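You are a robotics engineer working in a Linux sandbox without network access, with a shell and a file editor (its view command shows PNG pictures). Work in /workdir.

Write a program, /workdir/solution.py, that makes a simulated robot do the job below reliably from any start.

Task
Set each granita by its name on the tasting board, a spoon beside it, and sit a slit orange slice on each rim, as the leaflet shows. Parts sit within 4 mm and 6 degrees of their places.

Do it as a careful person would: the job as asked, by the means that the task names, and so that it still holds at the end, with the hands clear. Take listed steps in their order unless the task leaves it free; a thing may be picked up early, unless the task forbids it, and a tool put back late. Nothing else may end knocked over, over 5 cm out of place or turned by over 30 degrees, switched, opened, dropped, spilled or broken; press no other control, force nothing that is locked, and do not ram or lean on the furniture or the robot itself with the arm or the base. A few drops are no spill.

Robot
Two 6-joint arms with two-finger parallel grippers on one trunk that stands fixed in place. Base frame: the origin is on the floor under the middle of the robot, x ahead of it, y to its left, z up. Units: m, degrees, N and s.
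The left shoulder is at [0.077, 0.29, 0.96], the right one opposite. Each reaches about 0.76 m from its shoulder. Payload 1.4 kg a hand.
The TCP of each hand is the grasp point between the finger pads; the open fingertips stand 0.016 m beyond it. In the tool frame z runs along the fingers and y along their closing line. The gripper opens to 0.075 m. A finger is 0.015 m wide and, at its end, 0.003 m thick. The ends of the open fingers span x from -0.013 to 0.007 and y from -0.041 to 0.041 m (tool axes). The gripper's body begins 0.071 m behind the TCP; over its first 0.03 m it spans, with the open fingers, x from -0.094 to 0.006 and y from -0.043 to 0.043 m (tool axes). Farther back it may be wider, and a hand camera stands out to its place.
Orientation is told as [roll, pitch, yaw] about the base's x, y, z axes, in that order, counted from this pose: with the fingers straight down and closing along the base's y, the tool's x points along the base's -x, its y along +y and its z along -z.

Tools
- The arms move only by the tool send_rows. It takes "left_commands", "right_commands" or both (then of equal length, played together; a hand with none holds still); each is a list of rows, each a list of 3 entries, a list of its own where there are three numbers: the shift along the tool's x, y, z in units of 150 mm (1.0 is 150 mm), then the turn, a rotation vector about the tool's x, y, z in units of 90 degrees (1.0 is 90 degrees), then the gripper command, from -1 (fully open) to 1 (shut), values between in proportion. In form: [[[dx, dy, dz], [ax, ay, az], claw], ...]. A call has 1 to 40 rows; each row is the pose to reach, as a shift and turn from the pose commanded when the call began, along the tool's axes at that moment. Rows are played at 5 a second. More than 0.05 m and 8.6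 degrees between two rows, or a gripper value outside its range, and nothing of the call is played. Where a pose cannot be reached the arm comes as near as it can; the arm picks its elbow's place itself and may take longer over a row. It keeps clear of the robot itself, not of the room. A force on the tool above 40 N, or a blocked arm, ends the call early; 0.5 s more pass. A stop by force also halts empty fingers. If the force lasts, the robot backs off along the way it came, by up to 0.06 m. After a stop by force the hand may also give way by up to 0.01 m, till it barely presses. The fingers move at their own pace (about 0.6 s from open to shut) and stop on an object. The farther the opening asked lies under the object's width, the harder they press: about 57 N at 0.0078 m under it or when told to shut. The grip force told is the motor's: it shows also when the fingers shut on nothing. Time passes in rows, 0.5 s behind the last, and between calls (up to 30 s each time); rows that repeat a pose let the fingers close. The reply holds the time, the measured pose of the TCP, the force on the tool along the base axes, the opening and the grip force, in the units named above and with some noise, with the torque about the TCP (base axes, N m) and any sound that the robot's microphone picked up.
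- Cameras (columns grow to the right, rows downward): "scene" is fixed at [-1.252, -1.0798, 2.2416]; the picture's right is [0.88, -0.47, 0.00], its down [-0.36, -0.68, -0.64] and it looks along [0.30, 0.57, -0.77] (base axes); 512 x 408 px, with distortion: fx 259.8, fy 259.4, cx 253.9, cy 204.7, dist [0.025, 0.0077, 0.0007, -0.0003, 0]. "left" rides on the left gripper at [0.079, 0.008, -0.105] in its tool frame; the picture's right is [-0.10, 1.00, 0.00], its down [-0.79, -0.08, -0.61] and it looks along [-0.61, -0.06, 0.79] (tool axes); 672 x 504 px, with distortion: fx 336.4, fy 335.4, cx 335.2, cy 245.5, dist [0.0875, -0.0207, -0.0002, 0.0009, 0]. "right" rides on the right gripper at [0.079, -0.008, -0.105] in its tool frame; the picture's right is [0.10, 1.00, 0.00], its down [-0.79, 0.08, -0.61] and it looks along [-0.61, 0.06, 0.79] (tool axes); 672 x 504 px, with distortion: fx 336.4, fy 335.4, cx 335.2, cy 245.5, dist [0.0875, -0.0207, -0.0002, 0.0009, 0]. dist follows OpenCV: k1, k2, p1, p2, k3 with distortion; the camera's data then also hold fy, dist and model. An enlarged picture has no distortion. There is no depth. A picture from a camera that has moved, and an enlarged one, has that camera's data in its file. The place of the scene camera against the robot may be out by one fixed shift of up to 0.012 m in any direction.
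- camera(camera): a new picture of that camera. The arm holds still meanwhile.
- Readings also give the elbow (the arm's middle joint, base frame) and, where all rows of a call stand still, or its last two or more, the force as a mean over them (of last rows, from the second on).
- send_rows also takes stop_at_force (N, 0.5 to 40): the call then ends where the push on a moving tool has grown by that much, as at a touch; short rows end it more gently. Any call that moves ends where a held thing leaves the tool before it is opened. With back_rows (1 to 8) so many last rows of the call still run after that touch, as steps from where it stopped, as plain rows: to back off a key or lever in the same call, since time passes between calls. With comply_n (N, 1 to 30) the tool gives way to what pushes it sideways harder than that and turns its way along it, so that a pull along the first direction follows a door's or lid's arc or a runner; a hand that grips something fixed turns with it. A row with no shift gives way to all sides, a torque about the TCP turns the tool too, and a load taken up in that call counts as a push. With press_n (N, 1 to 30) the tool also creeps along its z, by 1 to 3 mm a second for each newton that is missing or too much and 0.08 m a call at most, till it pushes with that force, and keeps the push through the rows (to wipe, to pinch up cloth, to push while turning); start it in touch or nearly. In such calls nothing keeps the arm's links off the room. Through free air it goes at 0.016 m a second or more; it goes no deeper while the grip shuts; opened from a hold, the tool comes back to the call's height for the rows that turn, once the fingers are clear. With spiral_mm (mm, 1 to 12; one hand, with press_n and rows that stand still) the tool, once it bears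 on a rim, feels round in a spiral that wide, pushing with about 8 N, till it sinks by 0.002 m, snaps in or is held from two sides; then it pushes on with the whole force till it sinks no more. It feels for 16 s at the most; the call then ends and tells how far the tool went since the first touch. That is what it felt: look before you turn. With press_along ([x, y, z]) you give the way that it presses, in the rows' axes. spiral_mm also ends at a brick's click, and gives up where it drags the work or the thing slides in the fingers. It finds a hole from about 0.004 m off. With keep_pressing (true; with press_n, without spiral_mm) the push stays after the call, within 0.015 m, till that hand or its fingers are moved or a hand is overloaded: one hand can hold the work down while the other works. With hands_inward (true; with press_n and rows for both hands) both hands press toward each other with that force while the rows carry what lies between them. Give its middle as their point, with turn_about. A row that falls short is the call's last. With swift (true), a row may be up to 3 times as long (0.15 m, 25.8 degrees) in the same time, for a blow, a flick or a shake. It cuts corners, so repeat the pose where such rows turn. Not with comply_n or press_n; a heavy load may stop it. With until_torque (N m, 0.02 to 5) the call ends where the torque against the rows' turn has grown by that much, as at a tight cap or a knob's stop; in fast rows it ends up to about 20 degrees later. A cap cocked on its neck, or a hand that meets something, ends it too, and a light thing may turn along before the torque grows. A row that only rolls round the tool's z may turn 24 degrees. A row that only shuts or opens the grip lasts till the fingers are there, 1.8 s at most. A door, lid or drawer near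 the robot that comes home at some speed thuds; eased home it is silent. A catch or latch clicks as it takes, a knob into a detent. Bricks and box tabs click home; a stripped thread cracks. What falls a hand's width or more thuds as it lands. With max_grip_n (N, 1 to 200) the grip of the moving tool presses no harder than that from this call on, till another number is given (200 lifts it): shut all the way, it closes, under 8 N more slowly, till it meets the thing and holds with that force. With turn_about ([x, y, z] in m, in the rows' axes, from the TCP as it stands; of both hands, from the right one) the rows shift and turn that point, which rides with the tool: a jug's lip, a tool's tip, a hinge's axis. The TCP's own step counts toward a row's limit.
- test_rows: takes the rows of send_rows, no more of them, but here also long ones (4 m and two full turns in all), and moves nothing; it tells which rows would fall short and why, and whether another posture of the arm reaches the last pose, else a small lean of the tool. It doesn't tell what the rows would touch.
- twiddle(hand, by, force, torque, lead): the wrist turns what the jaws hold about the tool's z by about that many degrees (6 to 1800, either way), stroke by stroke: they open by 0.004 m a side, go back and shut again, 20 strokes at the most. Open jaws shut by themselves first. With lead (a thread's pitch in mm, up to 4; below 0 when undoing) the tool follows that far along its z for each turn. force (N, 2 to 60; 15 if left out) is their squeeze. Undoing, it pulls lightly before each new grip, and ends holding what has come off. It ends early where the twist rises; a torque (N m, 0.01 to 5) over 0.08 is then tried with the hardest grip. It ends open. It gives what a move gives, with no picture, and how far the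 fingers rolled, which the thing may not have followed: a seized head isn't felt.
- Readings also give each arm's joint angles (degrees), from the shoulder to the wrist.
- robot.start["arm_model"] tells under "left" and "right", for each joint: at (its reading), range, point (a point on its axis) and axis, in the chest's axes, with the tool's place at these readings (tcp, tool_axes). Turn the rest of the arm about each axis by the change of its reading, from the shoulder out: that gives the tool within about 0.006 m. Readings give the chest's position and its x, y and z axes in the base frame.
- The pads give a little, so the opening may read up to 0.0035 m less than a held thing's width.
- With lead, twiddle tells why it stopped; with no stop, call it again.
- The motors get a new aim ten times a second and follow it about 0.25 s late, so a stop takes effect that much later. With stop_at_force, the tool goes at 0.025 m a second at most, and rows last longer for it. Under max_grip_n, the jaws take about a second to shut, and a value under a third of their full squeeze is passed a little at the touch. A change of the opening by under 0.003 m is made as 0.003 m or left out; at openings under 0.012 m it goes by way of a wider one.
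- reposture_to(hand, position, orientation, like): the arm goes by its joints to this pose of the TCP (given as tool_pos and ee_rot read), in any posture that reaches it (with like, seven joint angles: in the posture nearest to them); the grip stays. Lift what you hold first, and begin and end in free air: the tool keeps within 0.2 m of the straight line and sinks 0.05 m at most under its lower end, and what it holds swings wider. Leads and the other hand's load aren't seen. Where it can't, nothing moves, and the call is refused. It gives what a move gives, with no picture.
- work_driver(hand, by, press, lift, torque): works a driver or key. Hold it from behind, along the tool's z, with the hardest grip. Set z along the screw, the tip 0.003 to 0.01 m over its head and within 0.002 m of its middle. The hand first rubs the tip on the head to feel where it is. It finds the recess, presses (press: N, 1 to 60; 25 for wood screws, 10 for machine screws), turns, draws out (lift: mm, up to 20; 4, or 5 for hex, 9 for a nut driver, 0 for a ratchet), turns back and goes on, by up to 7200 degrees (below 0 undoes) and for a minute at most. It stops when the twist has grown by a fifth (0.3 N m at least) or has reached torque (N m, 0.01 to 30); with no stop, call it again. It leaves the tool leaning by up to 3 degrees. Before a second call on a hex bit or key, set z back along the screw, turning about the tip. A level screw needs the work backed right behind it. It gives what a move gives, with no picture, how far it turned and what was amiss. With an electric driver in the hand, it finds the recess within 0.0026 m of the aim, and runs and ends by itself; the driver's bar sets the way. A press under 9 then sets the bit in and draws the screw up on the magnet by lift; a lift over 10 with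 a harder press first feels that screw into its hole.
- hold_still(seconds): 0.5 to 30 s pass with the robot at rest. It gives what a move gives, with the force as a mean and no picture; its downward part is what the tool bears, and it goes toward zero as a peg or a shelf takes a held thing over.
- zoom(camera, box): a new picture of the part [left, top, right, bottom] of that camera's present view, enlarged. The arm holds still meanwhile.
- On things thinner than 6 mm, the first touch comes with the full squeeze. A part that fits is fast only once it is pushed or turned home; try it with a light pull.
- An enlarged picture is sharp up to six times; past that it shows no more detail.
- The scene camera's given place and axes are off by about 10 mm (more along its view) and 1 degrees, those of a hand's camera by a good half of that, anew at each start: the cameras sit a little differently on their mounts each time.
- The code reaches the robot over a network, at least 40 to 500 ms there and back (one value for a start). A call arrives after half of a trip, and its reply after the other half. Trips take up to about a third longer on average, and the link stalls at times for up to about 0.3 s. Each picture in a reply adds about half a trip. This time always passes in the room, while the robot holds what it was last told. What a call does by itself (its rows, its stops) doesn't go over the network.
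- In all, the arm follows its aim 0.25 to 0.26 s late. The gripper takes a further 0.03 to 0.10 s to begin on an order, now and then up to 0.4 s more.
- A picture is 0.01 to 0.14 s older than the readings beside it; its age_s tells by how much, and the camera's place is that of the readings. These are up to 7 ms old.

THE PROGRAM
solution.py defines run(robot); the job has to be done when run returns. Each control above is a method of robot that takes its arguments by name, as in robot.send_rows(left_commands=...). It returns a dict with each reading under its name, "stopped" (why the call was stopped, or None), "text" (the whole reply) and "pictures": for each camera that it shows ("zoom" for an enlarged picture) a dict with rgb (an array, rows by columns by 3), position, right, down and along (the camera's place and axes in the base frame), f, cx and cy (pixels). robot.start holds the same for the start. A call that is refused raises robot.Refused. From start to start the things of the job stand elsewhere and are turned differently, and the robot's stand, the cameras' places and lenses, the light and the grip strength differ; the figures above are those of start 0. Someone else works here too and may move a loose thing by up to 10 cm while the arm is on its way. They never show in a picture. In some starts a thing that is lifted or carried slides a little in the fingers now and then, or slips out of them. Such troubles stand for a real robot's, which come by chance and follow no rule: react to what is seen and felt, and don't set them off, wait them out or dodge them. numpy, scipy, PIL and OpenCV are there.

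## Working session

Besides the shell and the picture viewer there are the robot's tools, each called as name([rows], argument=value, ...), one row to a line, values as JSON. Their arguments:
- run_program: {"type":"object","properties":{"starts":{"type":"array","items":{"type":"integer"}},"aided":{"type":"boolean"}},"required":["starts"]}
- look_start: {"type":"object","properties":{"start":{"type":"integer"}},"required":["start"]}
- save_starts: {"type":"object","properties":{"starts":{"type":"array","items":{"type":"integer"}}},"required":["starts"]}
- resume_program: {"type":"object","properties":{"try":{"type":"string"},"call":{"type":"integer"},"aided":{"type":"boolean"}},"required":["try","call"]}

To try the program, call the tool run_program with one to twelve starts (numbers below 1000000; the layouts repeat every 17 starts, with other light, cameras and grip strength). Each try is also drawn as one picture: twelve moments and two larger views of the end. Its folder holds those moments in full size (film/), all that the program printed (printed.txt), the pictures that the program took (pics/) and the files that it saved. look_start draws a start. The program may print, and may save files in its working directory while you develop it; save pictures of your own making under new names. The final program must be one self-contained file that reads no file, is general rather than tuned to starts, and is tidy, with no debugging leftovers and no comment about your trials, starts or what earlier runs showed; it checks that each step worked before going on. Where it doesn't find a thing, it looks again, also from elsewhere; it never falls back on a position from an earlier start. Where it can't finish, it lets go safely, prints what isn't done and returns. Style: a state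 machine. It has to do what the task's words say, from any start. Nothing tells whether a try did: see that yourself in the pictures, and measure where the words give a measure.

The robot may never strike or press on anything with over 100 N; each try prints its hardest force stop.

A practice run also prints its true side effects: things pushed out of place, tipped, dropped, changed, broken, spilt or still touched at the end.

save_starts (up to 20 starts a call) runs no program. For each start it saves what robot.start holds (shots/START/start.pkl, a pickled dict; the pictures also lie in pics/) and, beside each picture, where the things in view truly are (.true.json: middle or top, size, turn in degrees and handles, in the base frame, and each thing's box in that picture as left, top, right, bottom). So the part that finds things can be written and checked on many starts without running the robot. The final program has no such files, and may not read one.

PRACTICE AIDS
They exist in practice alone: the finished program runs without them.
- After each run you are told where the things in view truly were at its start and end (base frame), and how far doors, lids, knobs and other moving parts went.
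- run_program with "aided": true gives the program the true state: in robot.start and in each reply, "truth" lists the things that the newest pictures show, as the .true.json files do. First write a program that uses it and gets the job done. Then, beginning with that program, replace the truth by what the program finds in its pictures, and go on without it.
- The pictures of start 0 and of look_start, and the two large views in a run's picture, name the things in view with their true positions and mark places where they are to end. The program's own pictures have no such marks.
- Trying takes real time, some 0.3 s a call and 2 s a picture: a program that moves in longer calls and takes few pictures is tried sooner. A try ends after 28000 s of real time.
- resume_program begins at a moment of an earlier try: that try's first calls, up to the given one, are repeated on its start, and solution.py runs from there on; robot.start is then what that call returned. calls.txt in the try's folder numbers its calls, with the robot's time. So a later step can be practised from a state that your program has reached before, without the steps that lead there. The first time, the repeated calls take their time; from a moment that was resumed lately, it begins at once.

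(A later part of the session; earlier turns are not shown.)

```bash
cd /workdir && ls -la . src dev
```

```text
.:
total 252
drwxr-xr-x  9 agent agent   4096 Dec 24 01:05 .
drwxr-xr-x 22 root  root    4096 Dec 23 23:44 ..
drwxr-xr-x  2 agent agent   4096 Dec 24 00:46 __pycache__
-rw-r--r--  1 agent agent   1733 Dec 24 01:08 a.txt
-rw-r--r--  1 agent agent   1785 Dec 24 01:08 b.txt
-rwxr-xr-x  1 agent agent    176 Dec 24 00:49 build.sh
drwxr-xr-x  2 agent agent   4096 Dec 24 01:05 dev
-rw-r--r--  1 agent agent    971 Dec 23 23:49 km.py
-rw-r--r--  1 agent agent 124574 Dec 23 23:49 lay.png
-rw-r--r--  1 agent agent    702 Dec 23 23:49 lay.py
-rw-r--r--  1 agent agent   1566 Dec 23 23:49 lay2.py
-rw-r--r--  1 agent agent    626 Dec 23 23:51 mont.py
drwxr-xr-x  2 agent agent   4096 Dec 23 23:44 pics
drwxr-xr-x 34 agent agent   4096 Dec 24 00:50 runs
drwxr-xr-x 19 agent agent   4096 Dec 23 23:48 shots
-rw-r--r--  1 agent agent  52091 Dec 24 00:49 solution.py
drwxr-xr-x  2 agent agent   4096 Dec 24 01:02 src
drwxr-xr-x  3 agent agent   4096 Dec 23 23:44 start0
-rw-r--r--  1 agent agent    250 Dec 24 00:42 sv.py
-rw-r--r--  1 agent agent    738 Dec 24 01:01 t.py

dev:
total 190956
drwxr-xr-x 2 agent agent      4096 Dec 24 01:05 .
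drwxr-xr-x 9 agent agent      4096 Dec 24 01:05 ..
-rw-r--r-- 1 agent agent      3935 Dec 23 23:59 ba.py
-rw-r--r-- 1 agent agent      2166 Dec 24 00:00 ba2.py
-rw-r--r-- 1 agent agent      1562 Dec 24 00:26 c1.pkl
-rw-r--r-- 1 agent agent      1562 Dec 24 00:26 c10.pkl
-rw-r--r-- 1 agent agent      1562 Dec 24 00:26 c11.pkl
-rw-r--r-- 1 agent agent      1562 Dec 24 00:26 c12.pkl
-rw-r--r-- 1 agent agent      1562 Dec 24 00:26 c14.pkl
-rw-r--r-- 1 agent agent      1562 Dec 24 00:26 c15.pkl
-rw-r--r-- 1 agent agent      1562 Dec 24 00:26 c2.pkl
-rw-r--r-- 1 agent agent      1562 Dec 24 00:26 c3.pkl
-rw-r--r-- 1 agent agent      1562 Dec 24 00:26 c5.pkl
-rw-r--r-- 1 agent agent      1562 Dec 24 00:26 c6.pkl
-rw-r--r-- 1 agent agent      1562 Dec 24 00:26 c7.pkl
-rw-r--r-- 1 agent agent      1562 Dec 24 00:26 c9.pkl
-rw-r--r-- 1 agent agent       851 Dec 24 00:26 cal.py
-rw-r--r-- 1 agent agent      1222 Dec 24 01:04 det.py
-rw-r--r-- 1 agent agent       706 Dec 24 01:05 det2.py
-rw-r--r-- 1 agent agent       922 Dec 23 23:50 e1.py
-rw-r--r-- 1 agent agent      1920 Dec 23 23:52 e2.py
-rw-r--r-- 1 agent agent      1750 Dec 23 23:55 e3.py
-rw-r--r-- 1 agent agent      1594 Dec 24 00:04 e4.py
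-rw-r--r-- 1 agent agent      3657 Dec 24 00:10 e5.py
-rw-r--r-- 1 agent agent      4141 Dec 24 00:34 e6.py
-rw-r--r-- 1 agent agent      2205 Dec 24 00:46 e7.py
-rw-r--r-- 1 agent agent       239 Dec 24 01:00 ed.py
-rw-r--r-- 1 agent agent       102 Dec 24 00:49 exp.py
-rw-r--r-- 1 agent agent      1952 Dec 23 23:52 expl.py
-rw-r--r-- 1 agent agent      2034 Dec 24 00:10 fake.py
-rw-r--r-- 1 agent agent      2065 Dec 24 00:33 feas.py
-rw-r--r-- 1 agent agent 195104051 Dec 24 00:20 fing.pkl
-rw-r--r-- 1 agent agent      3428 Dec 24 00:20 fing.py
-rw-r--r-- 1 agent agent      1654 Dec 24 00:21 fingP.pkl
-rw-r--r-- 1 agent agent       895 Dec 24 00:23 free.py
-rw-r--r-- 1 agent agent      4500 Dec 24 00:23 free1.pkl
-rw-r--r-- 1 agent agent      4317 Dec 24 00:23 free10.pkl
-rw-r--r-- 1 agent agent      4683 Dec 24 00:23 free11.pkl
-rw-r--r-- 1 agent agent      4683 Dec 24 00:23 free12.pkl
-rw-r--r-- 1 agent agent      4317 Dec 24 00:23 free14.pkl
-rw-r--r-- 1 agent agent      4683 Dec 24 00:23 free15.pkl
-rw-r--r-- 1 agent agent      4500 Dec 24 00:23 free2.pkl
-rw-r--r-- 1 agent agent      4134 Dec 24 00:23 free3.pkl
-rw-r--r-- 1 agent agent      4500 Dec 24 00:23 free5.pkl
-rw-r--r-- 1 agent agent      4683 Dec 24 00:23 free6.pkl
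-rw-r--r-- 1 agent agent      4683 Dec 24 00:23 free7.pkl
-rw-r--r-- 1 agent agent      4866 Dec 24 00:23 free9.pkl
-rw-r--r-- 1 agent agent      2456 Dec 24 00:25 gb.py
-rw-r--r-- 1 agent agent      1914 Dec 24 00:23 geo.py
-rw-r--r-- 1 agent agent      2376 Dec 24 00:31 geo2.py
-rw-r--r-- 1 agent agent      3049 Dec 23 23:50 kin.py
-rw-r--r-- 1 agent agent      3896 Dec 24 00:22 kin_old.py
-rw-r--r-- 1 agent agent      2806 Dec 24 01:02 lib.py
-rw-r--r-- 1 agent agent      1791 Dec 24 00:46 log.py
-rw-r--r-- 1 agent agent    154629 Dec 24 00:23 meas.pkl
-rw-r--r-- 1 agent agent       543 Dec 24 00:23 meas.py
-rw-r--r-- 1 agent agent      2001 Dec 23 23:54 tools.py

src:
total 84
drwxr-xr-x 2 agent agent  4096 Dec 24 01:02 .
drwxr-xr-x 9 agent agent  4096 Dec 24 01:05 ..
-rw-r--r-- 1 agent agent  4432 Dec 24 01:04 10_kin.py
-rw-r--r-- 1 agent agent 10398 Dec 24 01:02 20_arm.py
-rw-r--r-- 1 agent agent 10261 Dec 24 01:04 30_view.py
-rw-r--r-- 1 agent agent  6010 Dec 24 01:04 40_shapes.py
-rw-r--r-- 1 agent agent  4639 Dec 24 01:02 50_calib.py
-rw-r--r-- 1 agent agent  9863 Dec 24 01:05 60_locate.py
-rw-r--r-- 1 agent agent  7202 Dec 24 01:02 70_space.py
-rw-r--r-- 1 agent agent  3271 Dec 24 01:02 75_plan.py
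-rw-r--r-- 1 agent agent  3441 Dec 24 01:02 80_job.py
```

```bash
cd /workdir && wc -l src/*.py && cat src/0*.py src/10_kin.py src/20_arm.py
```

```text
  145 src/10_kin.py
  199 src/20_arm.py
  199 src/30_view.py
  137 src/40_shapes.py
   92 src/50_calib.py
  181 src/60_locate.py
  124 src/70_space.py
   64 src/75_plan.py
   66 src/80_job.py
 1207 total
import collections
import functools
import itertools

import cv2
import numpy as np
from scipy import linalg, ndimage
from scipy.spatial.transform import Rotation

MM = 0.001
UP = np.array([0.0, 0.0, 1.0])


class Setback(Exception):
    """A step did not work; the state machine looks again and retries."""


# ---------------------------------------------------------------- frames (one or an array of them)

def unit(v):
    v = np.asarray(v, float)
    return v / np.maximum(np.linalg.norm(v, axis=-1, keepdims=True), 1e-12)


def shift(x, y, z):
    T = np.zeros(np.broadcast(x, y, z).shape + (4, 4)) + np.eye(4)
    T[..., 0, 3], T[..., 1, 3], T[..., 2, 3] = x, y, z
    return T


def spin(i, j, degrees):
    a = np.radians(degrees)
    T = np.zeros(a.shape + (4, 4)) + np.eye(4)
    T[..., i, i] = T[..., j, j] = np.cos(a)
    T[..., j, i], T[..., i, j] = np.sin(a), -np.sin(a)
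    return T


def rx(degrees):
    return spin(1, 2, degrees)


def ry(degrees):
    return spin(2, 0, degrees)


def rz(degrees):
    return spin(0, 1, degrees)


def move(v):
    return shift(*np.moveaxis(np.asarray(v, float), -1, 0))


def inv(T):
    return np.linalg.inv(T)


def carry(T, points):
    """Points of a frame in its parent's axes; an array of frames carries a list of points each."""
    if T.ndim == 2:
        return np.asarray(points, float) @ T[:3, :3].T + T[:3, 3]
    return np.asarray(points, float) @ np.swapaxes(T[..., :3, :3], -1, -2) + T[..., None, :3, 3]


def twist(v):
    """Pose from a shift in mm and a rotation vector in degrees."""
    T = np.eye(4)
    T[:3, :3], T[:3, 3] = cv2.Rodrigues(np.radians(np.asarray(v[3:6], float)))[0], np.asarray(v[:3]) * MM
    return T


def turn_of(T):
    return Rotation.from_matrix(T[..., :3, :3]).as_rotvec(degrees=True)


def gap(A, B):
    """What leads from pose A to pose B, in base axes: mm and degrees."""
    return np.concatenate([(B[..., :3, 3] - A[..., :3, 3]) / MM, turn_of(B @ inv(A))], axis=-1)


def nudge(T, v):
    """A pose shifted, and turned about its own origin, in base axes; the reverse of gap."""
    return move(T[:3, 3]) @ twist(v) @ move(-T[:3, 3]) @ T


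def bearing(v):
    return np.degrees(np.arctan2(v[..., 1], v[..., 0]))


def wrap(a):
    return (a + 180) % 360 - 180


def combinations(*ranges):
    return [axis.ravel().astype(float) for axis in np.meshgrid(*ranges, indexing="ij")]


# ---------------------------------------------------------------- kinematics

SIDE = {"left": 1.0, "right": -1.0}
DOWN = np.diag([-1.0, 1.0, -1.0, 1.0])
JOINT_LOW = np.array([-140, -88, 20, -88, -88, -118.0])
JOINT_HIGH = np.array([140, 118, 175, 88, 88, 118.0])
UPPER_ARM, FOREARM, WRIST = 0.264, np.array([0.245, 0, 0.06]), 0.074
HAND = np.array([0.044, 0, 0.1663])


def shoulder(hand):
    return np.array([0.06, 0.3 * SIDE[hand], 0.96])


def links(hand, q):
    """Frames at the elbow, the forearm's end, the wrist and the tool."""
    q = np.moveaxis(np.asarray(q, float), -1, 0)
    elbow = move(shoulder(hand)) @ rz(q[0]) @ shift(0.02, 0, 0) @ ry(q[1]) @ shift(0, 0, UPPER_ARM)
    end = elbow @ ry(q[2] - 90) @ shift(*FOREARM)
    wrist = end @ ry(q[3] - 90) @ shift(0, 0, -WRIST)
    return elbow, end, wrist, wrist @ rx(q[4]) @ rz(q[5]) @ DOWN @ shift(*HAND)


def forward(hand, q):
    return links(hand, q)[3]


def inverse(hand, T):
    """Elbow-up joint angles for tool poses; beyond its length the arm comes out straight."""
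    w = T[..., :3, 3] - T[..., :3, :3] @ HAND - shoulder(hand)
    swing = bearing(w)
    M = rz(-swing) @ T @ DOWN
    pitch = np.arctan2(M[..., 0, 2], M[..., 2, 2])
    out = np.hypot(w[..., 0], w[..., 1]) - 0.02 + WRIST * np.sin(pitch)
    high = w[..., 2] + WRIST * np.cos(pitch)
    fore = np.linalg.norm(FOREARM)
    bend = np.arccos(np.clip((out ** 2 + high ** 2 - UPPER_ARM ** 2 - fore ** 2) / (2 * UPPER_ARM * fore), -1, 1))
    lift = np.arctan2(out, high) - np.arctan2(fore * np.sin(bend), UPPER_ARM + fore * np.cos(bend))
    elbow = bend + np.arctan2(FOREARM[2], FOREARM[0])
    return wrap(np.degrees(np.stack([
        np.radians(swing), lift, elbow, pitch + np.pi - lift - elbow,
        np.arcsin(np.clip(-M[..., 1, 2], -1, 1)), np.arctan2(M[..., 1, 0], M[..., 1, 1])], axis=-1)))


def jacobian(hand, q, point):
    """Motion of a frame on the tool (mm, degrees) per degree of each joint."""
    return gap(forward(hand, q) @ point, forward(hand, q + 0.01 * np.eye(6)) @ point).T / 0.01


# ---------------------------------------------------------------- one arm

OPEN = 0.075
WORKING = np.array([0, 50, 60, 40, 0, 0.0])              # a posture in the middle of the work
FRICTION = np.array([0.6, 1.8, 1.2, 1.4, 1.35, 0.9])     # degrees that a moving joint trails its aim
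WIND_UP = np.array([0.43, 0.06, 0.06, 0.05, 0.15, 0.1])  # share of a motor's lag by which its gears wind up
GIVE = np.array([0.7, 0.7, 0.7, 5.7, 5.7, 5.7])          # degrees that a joint gives way per N m


class Arm:
    """Moves a soft arm by joint angles, making up for friction, sag and reading errors."""

    def __init__(self, robot, hand):
        self.robot, self.hand = robot, hand
        self.offset, self.gain, self.droop = np.zeros(6), np.zeros(6), 0.0
        self.wind_up, self.base = WIND_UP, np.eye(4)
        self.friction = FRICTION.copy()
        self.sag = np.zeros(6)       # lead of the aim that is neither friction nor load
        self.way = np.zeros(6)       # direction in which each joint was last sent
        self.weight, self.load_at = 0.0, np.eye(4)
        self.opening = OPEN
        self.take(robot.start)
        self.aim, self.aim_known = self.read.copy(), False
        self.told_mounts = [inv(forward(hand, self.read)) @ camera_pose(robot.start["pictures"][hand])]
        self.mount = self.told_mounts[0]

    def take(self, reply):
        """Keep a reply's readings; the tool's pose sharpens the rounded joint angles."""
        s, a = SIDE[self.hand], reply[self.hand + "_joint angles"]
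        self.read = np.array([-s * a[0], a[1], a[3], a[4], s * (a[5] - 90), s * a[6]])
        roll, pitch, yaw = reply[self.hand + "_ee_rot"]
        self.sharpen(move(reply[self.hand + "_tool_pos"]) @ rz(yaw) @ ry(pitch) @ rx(roll) @ DOWN, np.eye(4), 0.04)
        self.width = reply[self.hand + "_gripper_width"]

    def sharpen(self, told, point, spread):
        weight = 1 / np.array([0.15, 0.15, 0.15, 0.06, 0.06, 0.06])
        J = jacobian(self.hand, self.read, point) * weight[:, None]
        miss = gap(forward(self.hand, self.read) @ point, told) * weight
        self.read = self.read + np.linalg.solve(J.T @ J + np.eye(6) / spread ** 2, J.T @ miss)

    def picture(self, box=None):
        """A picture, whole or enlarged; the camera pose that it tells brings the readings up to date."""
        if box is None:
            picture = self.robot.camera(camera=self.hand)["pictures"][self.hand]
        else:
            picture = self.robot.zoom(camera=self.hand, box=box)["pictures"]["zoom"]
        told = camera_pose(picture)
        self.told_mounts.append(inv(forward(self.hand, self.read)) @ told)
        self.sharpen(told, np.median(self.told_mounts, axis=0), 0.15)
        return picture

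    def lag(self):
        return np.clip(self.aim - self.read, -FRICTION, FRICTION)

    def error(self, q):
        """True joint angles less their readings, in a posture."""
        droop = self.droop * np.sin(np.radians(q[..., 1:4].sum(axis=-1, keepdims=True)))
        return self.offset + self.gain * np.sin(np.radians(q - WORKING)) + droop * [0, 0, 0, 1, 0, 0]

    def true_joints(self, read, lag):
        return read + self.error(read) - self.wind_up * lag

    def joints(self):
        return self.true_joints(self.read, self.lag())

    def tool(self, q=None):
        return self.base @ forward(self.hand, self.joints() if q is None else q)

    def solve(self, T):
        return inverse(self.hand, inv(self.base) @ T)

    def spare(self, q):
        """Degrees that each joint has left to its nearer end, by its true angle and by its reading."""
        read = q - self.error(q)
        return np.minimum(np.minimum(q, read) - JOINT_LOW, JOINT_HIGH - np.maximum(q, read))

    def reposture(self, q):
        """Go through free air to a posture; afterwards the commanded pose is known."""
        s, aim = SIDE[self.hand], np.clip(q - self.error(q), JOINT_LOW + 1, JOINT_HIGH - 1)
        T = forward(self.hand, aim)
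        like = np.array([-s * aim[0], aim[1], 0, aim[2], aim[3], 90 + s * aim[4], s * aim[5]])
        self.way = np.sign(aim - self.read)
        self.finish(self.robot.reposture_to(
            hand=self.hand, position=T[:3, 3].tolist(), like=like.tolist(),
            orientation=Rotation.from_matrix((T @ DOWN)[:3, :3]).as_euler("xyz", degrees=True).tolist()), aim)
        self.aim_known = True

    def finish(self, reply, aim):
        self.take(reply)
        self.aim = aim
        if reply["stopped"]:
            self.aim, self.aim_known = self.read.copy(), False
            raise Setback(f"the {self.hand} arm was stopped: {reply['stopped']}")

    def play(self, aims, openings=None, **options):
        """Send joint aims as rows, with steps split where a row would be too long."""
        openings = [self.opening] * len(aims) if openings is None else openings
        steps, last = [], self.aim
        for aim, opening in zip(np.clip(aims, JOINT_LOW + 0.5, JOINT_HIGH - 0.5), openings):
            d = gap(forward(self.hand, last), forward(self.hand, aim))
            n = int(max(np.linalg.norm(d[:3]) / 46, np.linalg.norm(d[3:]) / 7.6)) + 1
            steps += [(last + (aim - last) * k / n, opening) for k in range(1, n + 1)]
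            last = aim
        while steps:
            base, rows = inv(forward(self.hand, self.aim)), []
            for aim, opening in steps[:40]:
                D = base @ forward(self.hand, aim)
                rows.append([(D[:3, 3] / 0.15).tolist(), (turn_of(D) / 90).tolist(),
                             float(np.clip(1 - 2 * opening / OPEN, -1, 1))])
                if np.linalg.norm(turn_of(D)) > 80:
                    break
            aim, self.opening = steps[len(rows) - 1]
            steps = steps[len(rows):]
            self.finish(self.robot.send_rows(**{self.hand + "_commands": rows}, **options), aim)

    def aim_for(self, q, way):
        """The aim that holds a posture against sag and load, and leads it by so much of the friction."""
        lever = jacobian(self.hand, q, self.load_at)[2] * MM * np.degrees(1) if self.weight else 0
        return q - self.error(q) + self.sag + self.weight * lever * GIVE + way * self.friction

    def follow(self, path, learn=0.0, urge=0.0):
        """Run along true joint angles, one per row; learn is how far to trust the end for the next move."""
        path = np.vstack([self.joints(), path])
        busy = np.abs(path - path[0]).max(axis=0) > 0.04
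        aims = []
        for before, q in zip(path, path[1:]):
            self.way = np.where(busy & (np.abs(q - before) > 0.003), np.sign(q - before), self.way)
            aims += [self.aim_for(before, 0.6 * self.way)] * (not aims)
            aims.append(self.aim_for(q, self.way * np.where(busy, 1 + urge, 0.6)))
        self.play(aims + aims[-1:])
        moved = busy & (np.abs(self.joints() - path[0]) > 0.05)
        extra = np.clip(self.aim - self.aim_for(self.joints(), self.way), -0.8, 0.8) * moved * learn
        self.sag += 0.7 * extra
        self.friction = np.clip(self.friction + 0.3 * self.way * extra, 0.5 * FRICTION, 1.6 * FRICTION)
        return busy & ~moved

    def sweep(self, knots, speed=30.0, learn=0.3):
        """Pass through close-set postures at an even pace in mm a row, easing in and out."""
        knots = np.vstack([self.joints(), knots])
        tools = forward(self.hand, knots)
        steps = gap(tools[:-1], tools[1:])
        along = np.r_[0, np.cumsum(1e-6 + np.max([
            np.linalg.norm(steps[:, :3], axis=1), 5 * np.linalg.norm(steps[:, 3:], axis=1),
            0.2 * speed * np.abs(np.diff(knots, axis=0)).max(axis=1)], axis=0))]
        n = int(along[-1] / speed + min(3, along[-1] / 4)) + 1
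        pace = np.minimum(1, np.minimum(np.arange(1, n + 1) / 3, (np.arange(n, 0, -1) / 4) ** 1.5))
        at = np.cumsum(pace) / pace.sum() * along[-1]
        self.sag *= 0.5 + 0.5 * np.exp(-along[-1] / 200)
        self.follow(np.array([np.interp(at, along, j) for j in knots.T]).T, learn)

    def line(self, A, B):
        """Postures along the straight way between two tool poses."""
        d = gap(A, B)
        n = int(max(np.linalg.norm(d[:3]) / 10, np.linalg.norm(d[3:]) / 4)) + 1
        return self.solve(np.array([nudge(A, d * k / n) for k in range(1, n + 1)]))

    def glide(self, T, speed=8.0, learn=0.6):
        knots = self.line(self.tool(), T)
        if self.spare(knots[-1]).min() < -1:
            raise Setback(f"the way is beyond the {self.hand} arm's reach")
        self.sweep(knots, speed, learn)

    def settle(self, goal, within=(0.8, 0.8, 0.8), turn=1.2, point=np.eye(4), axes=np.eye(4), tries=7):
        """Nudge as few joints as will do until a frame on the tool is at its goal, within mm along axes."""
        weight = linalg.block_diag(axes[:3, :3].T / np.c_[list(within)], np.eye(3) / turn)
        used = np.array(list(itertools.product((0, 1), repeat=6))[1:])
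        urge = np.zeros(6)
        for _ in range(tries):
            q = self.joints()
            miss = weight @ gap(self.tool() @ point, goal)
            if np.abs(miss).max() < 1:
                break
            J = weight @ jacobian(self.hand, q, point)
            K = np.swapaxes(J * used[:, None], 1, 2)
            steps = np.linalg.solve(K @ J * used[:, None] + 0.03 * np.eye(6), (K @ miss)[..., None])[..., 0]
            costs = np.sum((miss - steps @ J.T) ** 2, axis=1) + used @ (0.1 * np.linalg.norm(J, axis=0)) ** 2
            step = steps[np.argmin(costs + 1e3 * (np.abs(steps).max(axis=1) < 0.06))]
            urge = urge * (np.sign(step) == self.way)
            stuck = self.follow([q + 0.6 * step, q + step], 0.8, urge)
            urge = (urge + 0.1) * stuck
        return np.abs(weight @ gap(self.tool() @ point, goal)).max()

    def jaws(self, opening, rows=1):
        """Set the fingers' opening, in several rows to let go gently; the joints rest meanwhile."""
        self.play([self.aim_for(self.joints(), 0.4 * self.way)] * (rows + 1),
                  list(np.linspace(self.width, opening, rows + 1)[1:]) + [opening])

    def grip(self, force):
        self.play([self.aim_for(self.joints(), 0.4 * self.way)])
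        self.play([self.aim] * 3, [0.0] * 3, max_grip_n=force)


def camera_pose(picture):
    U, _, V = np.linalg.svd(np.c_[picture["right"], picture["down"], picture["along"]])
    T = move(picture["position"])
    T[:3, :3] = U @ V
    return Tcat: 'src/0*.py': No such file or directory
```

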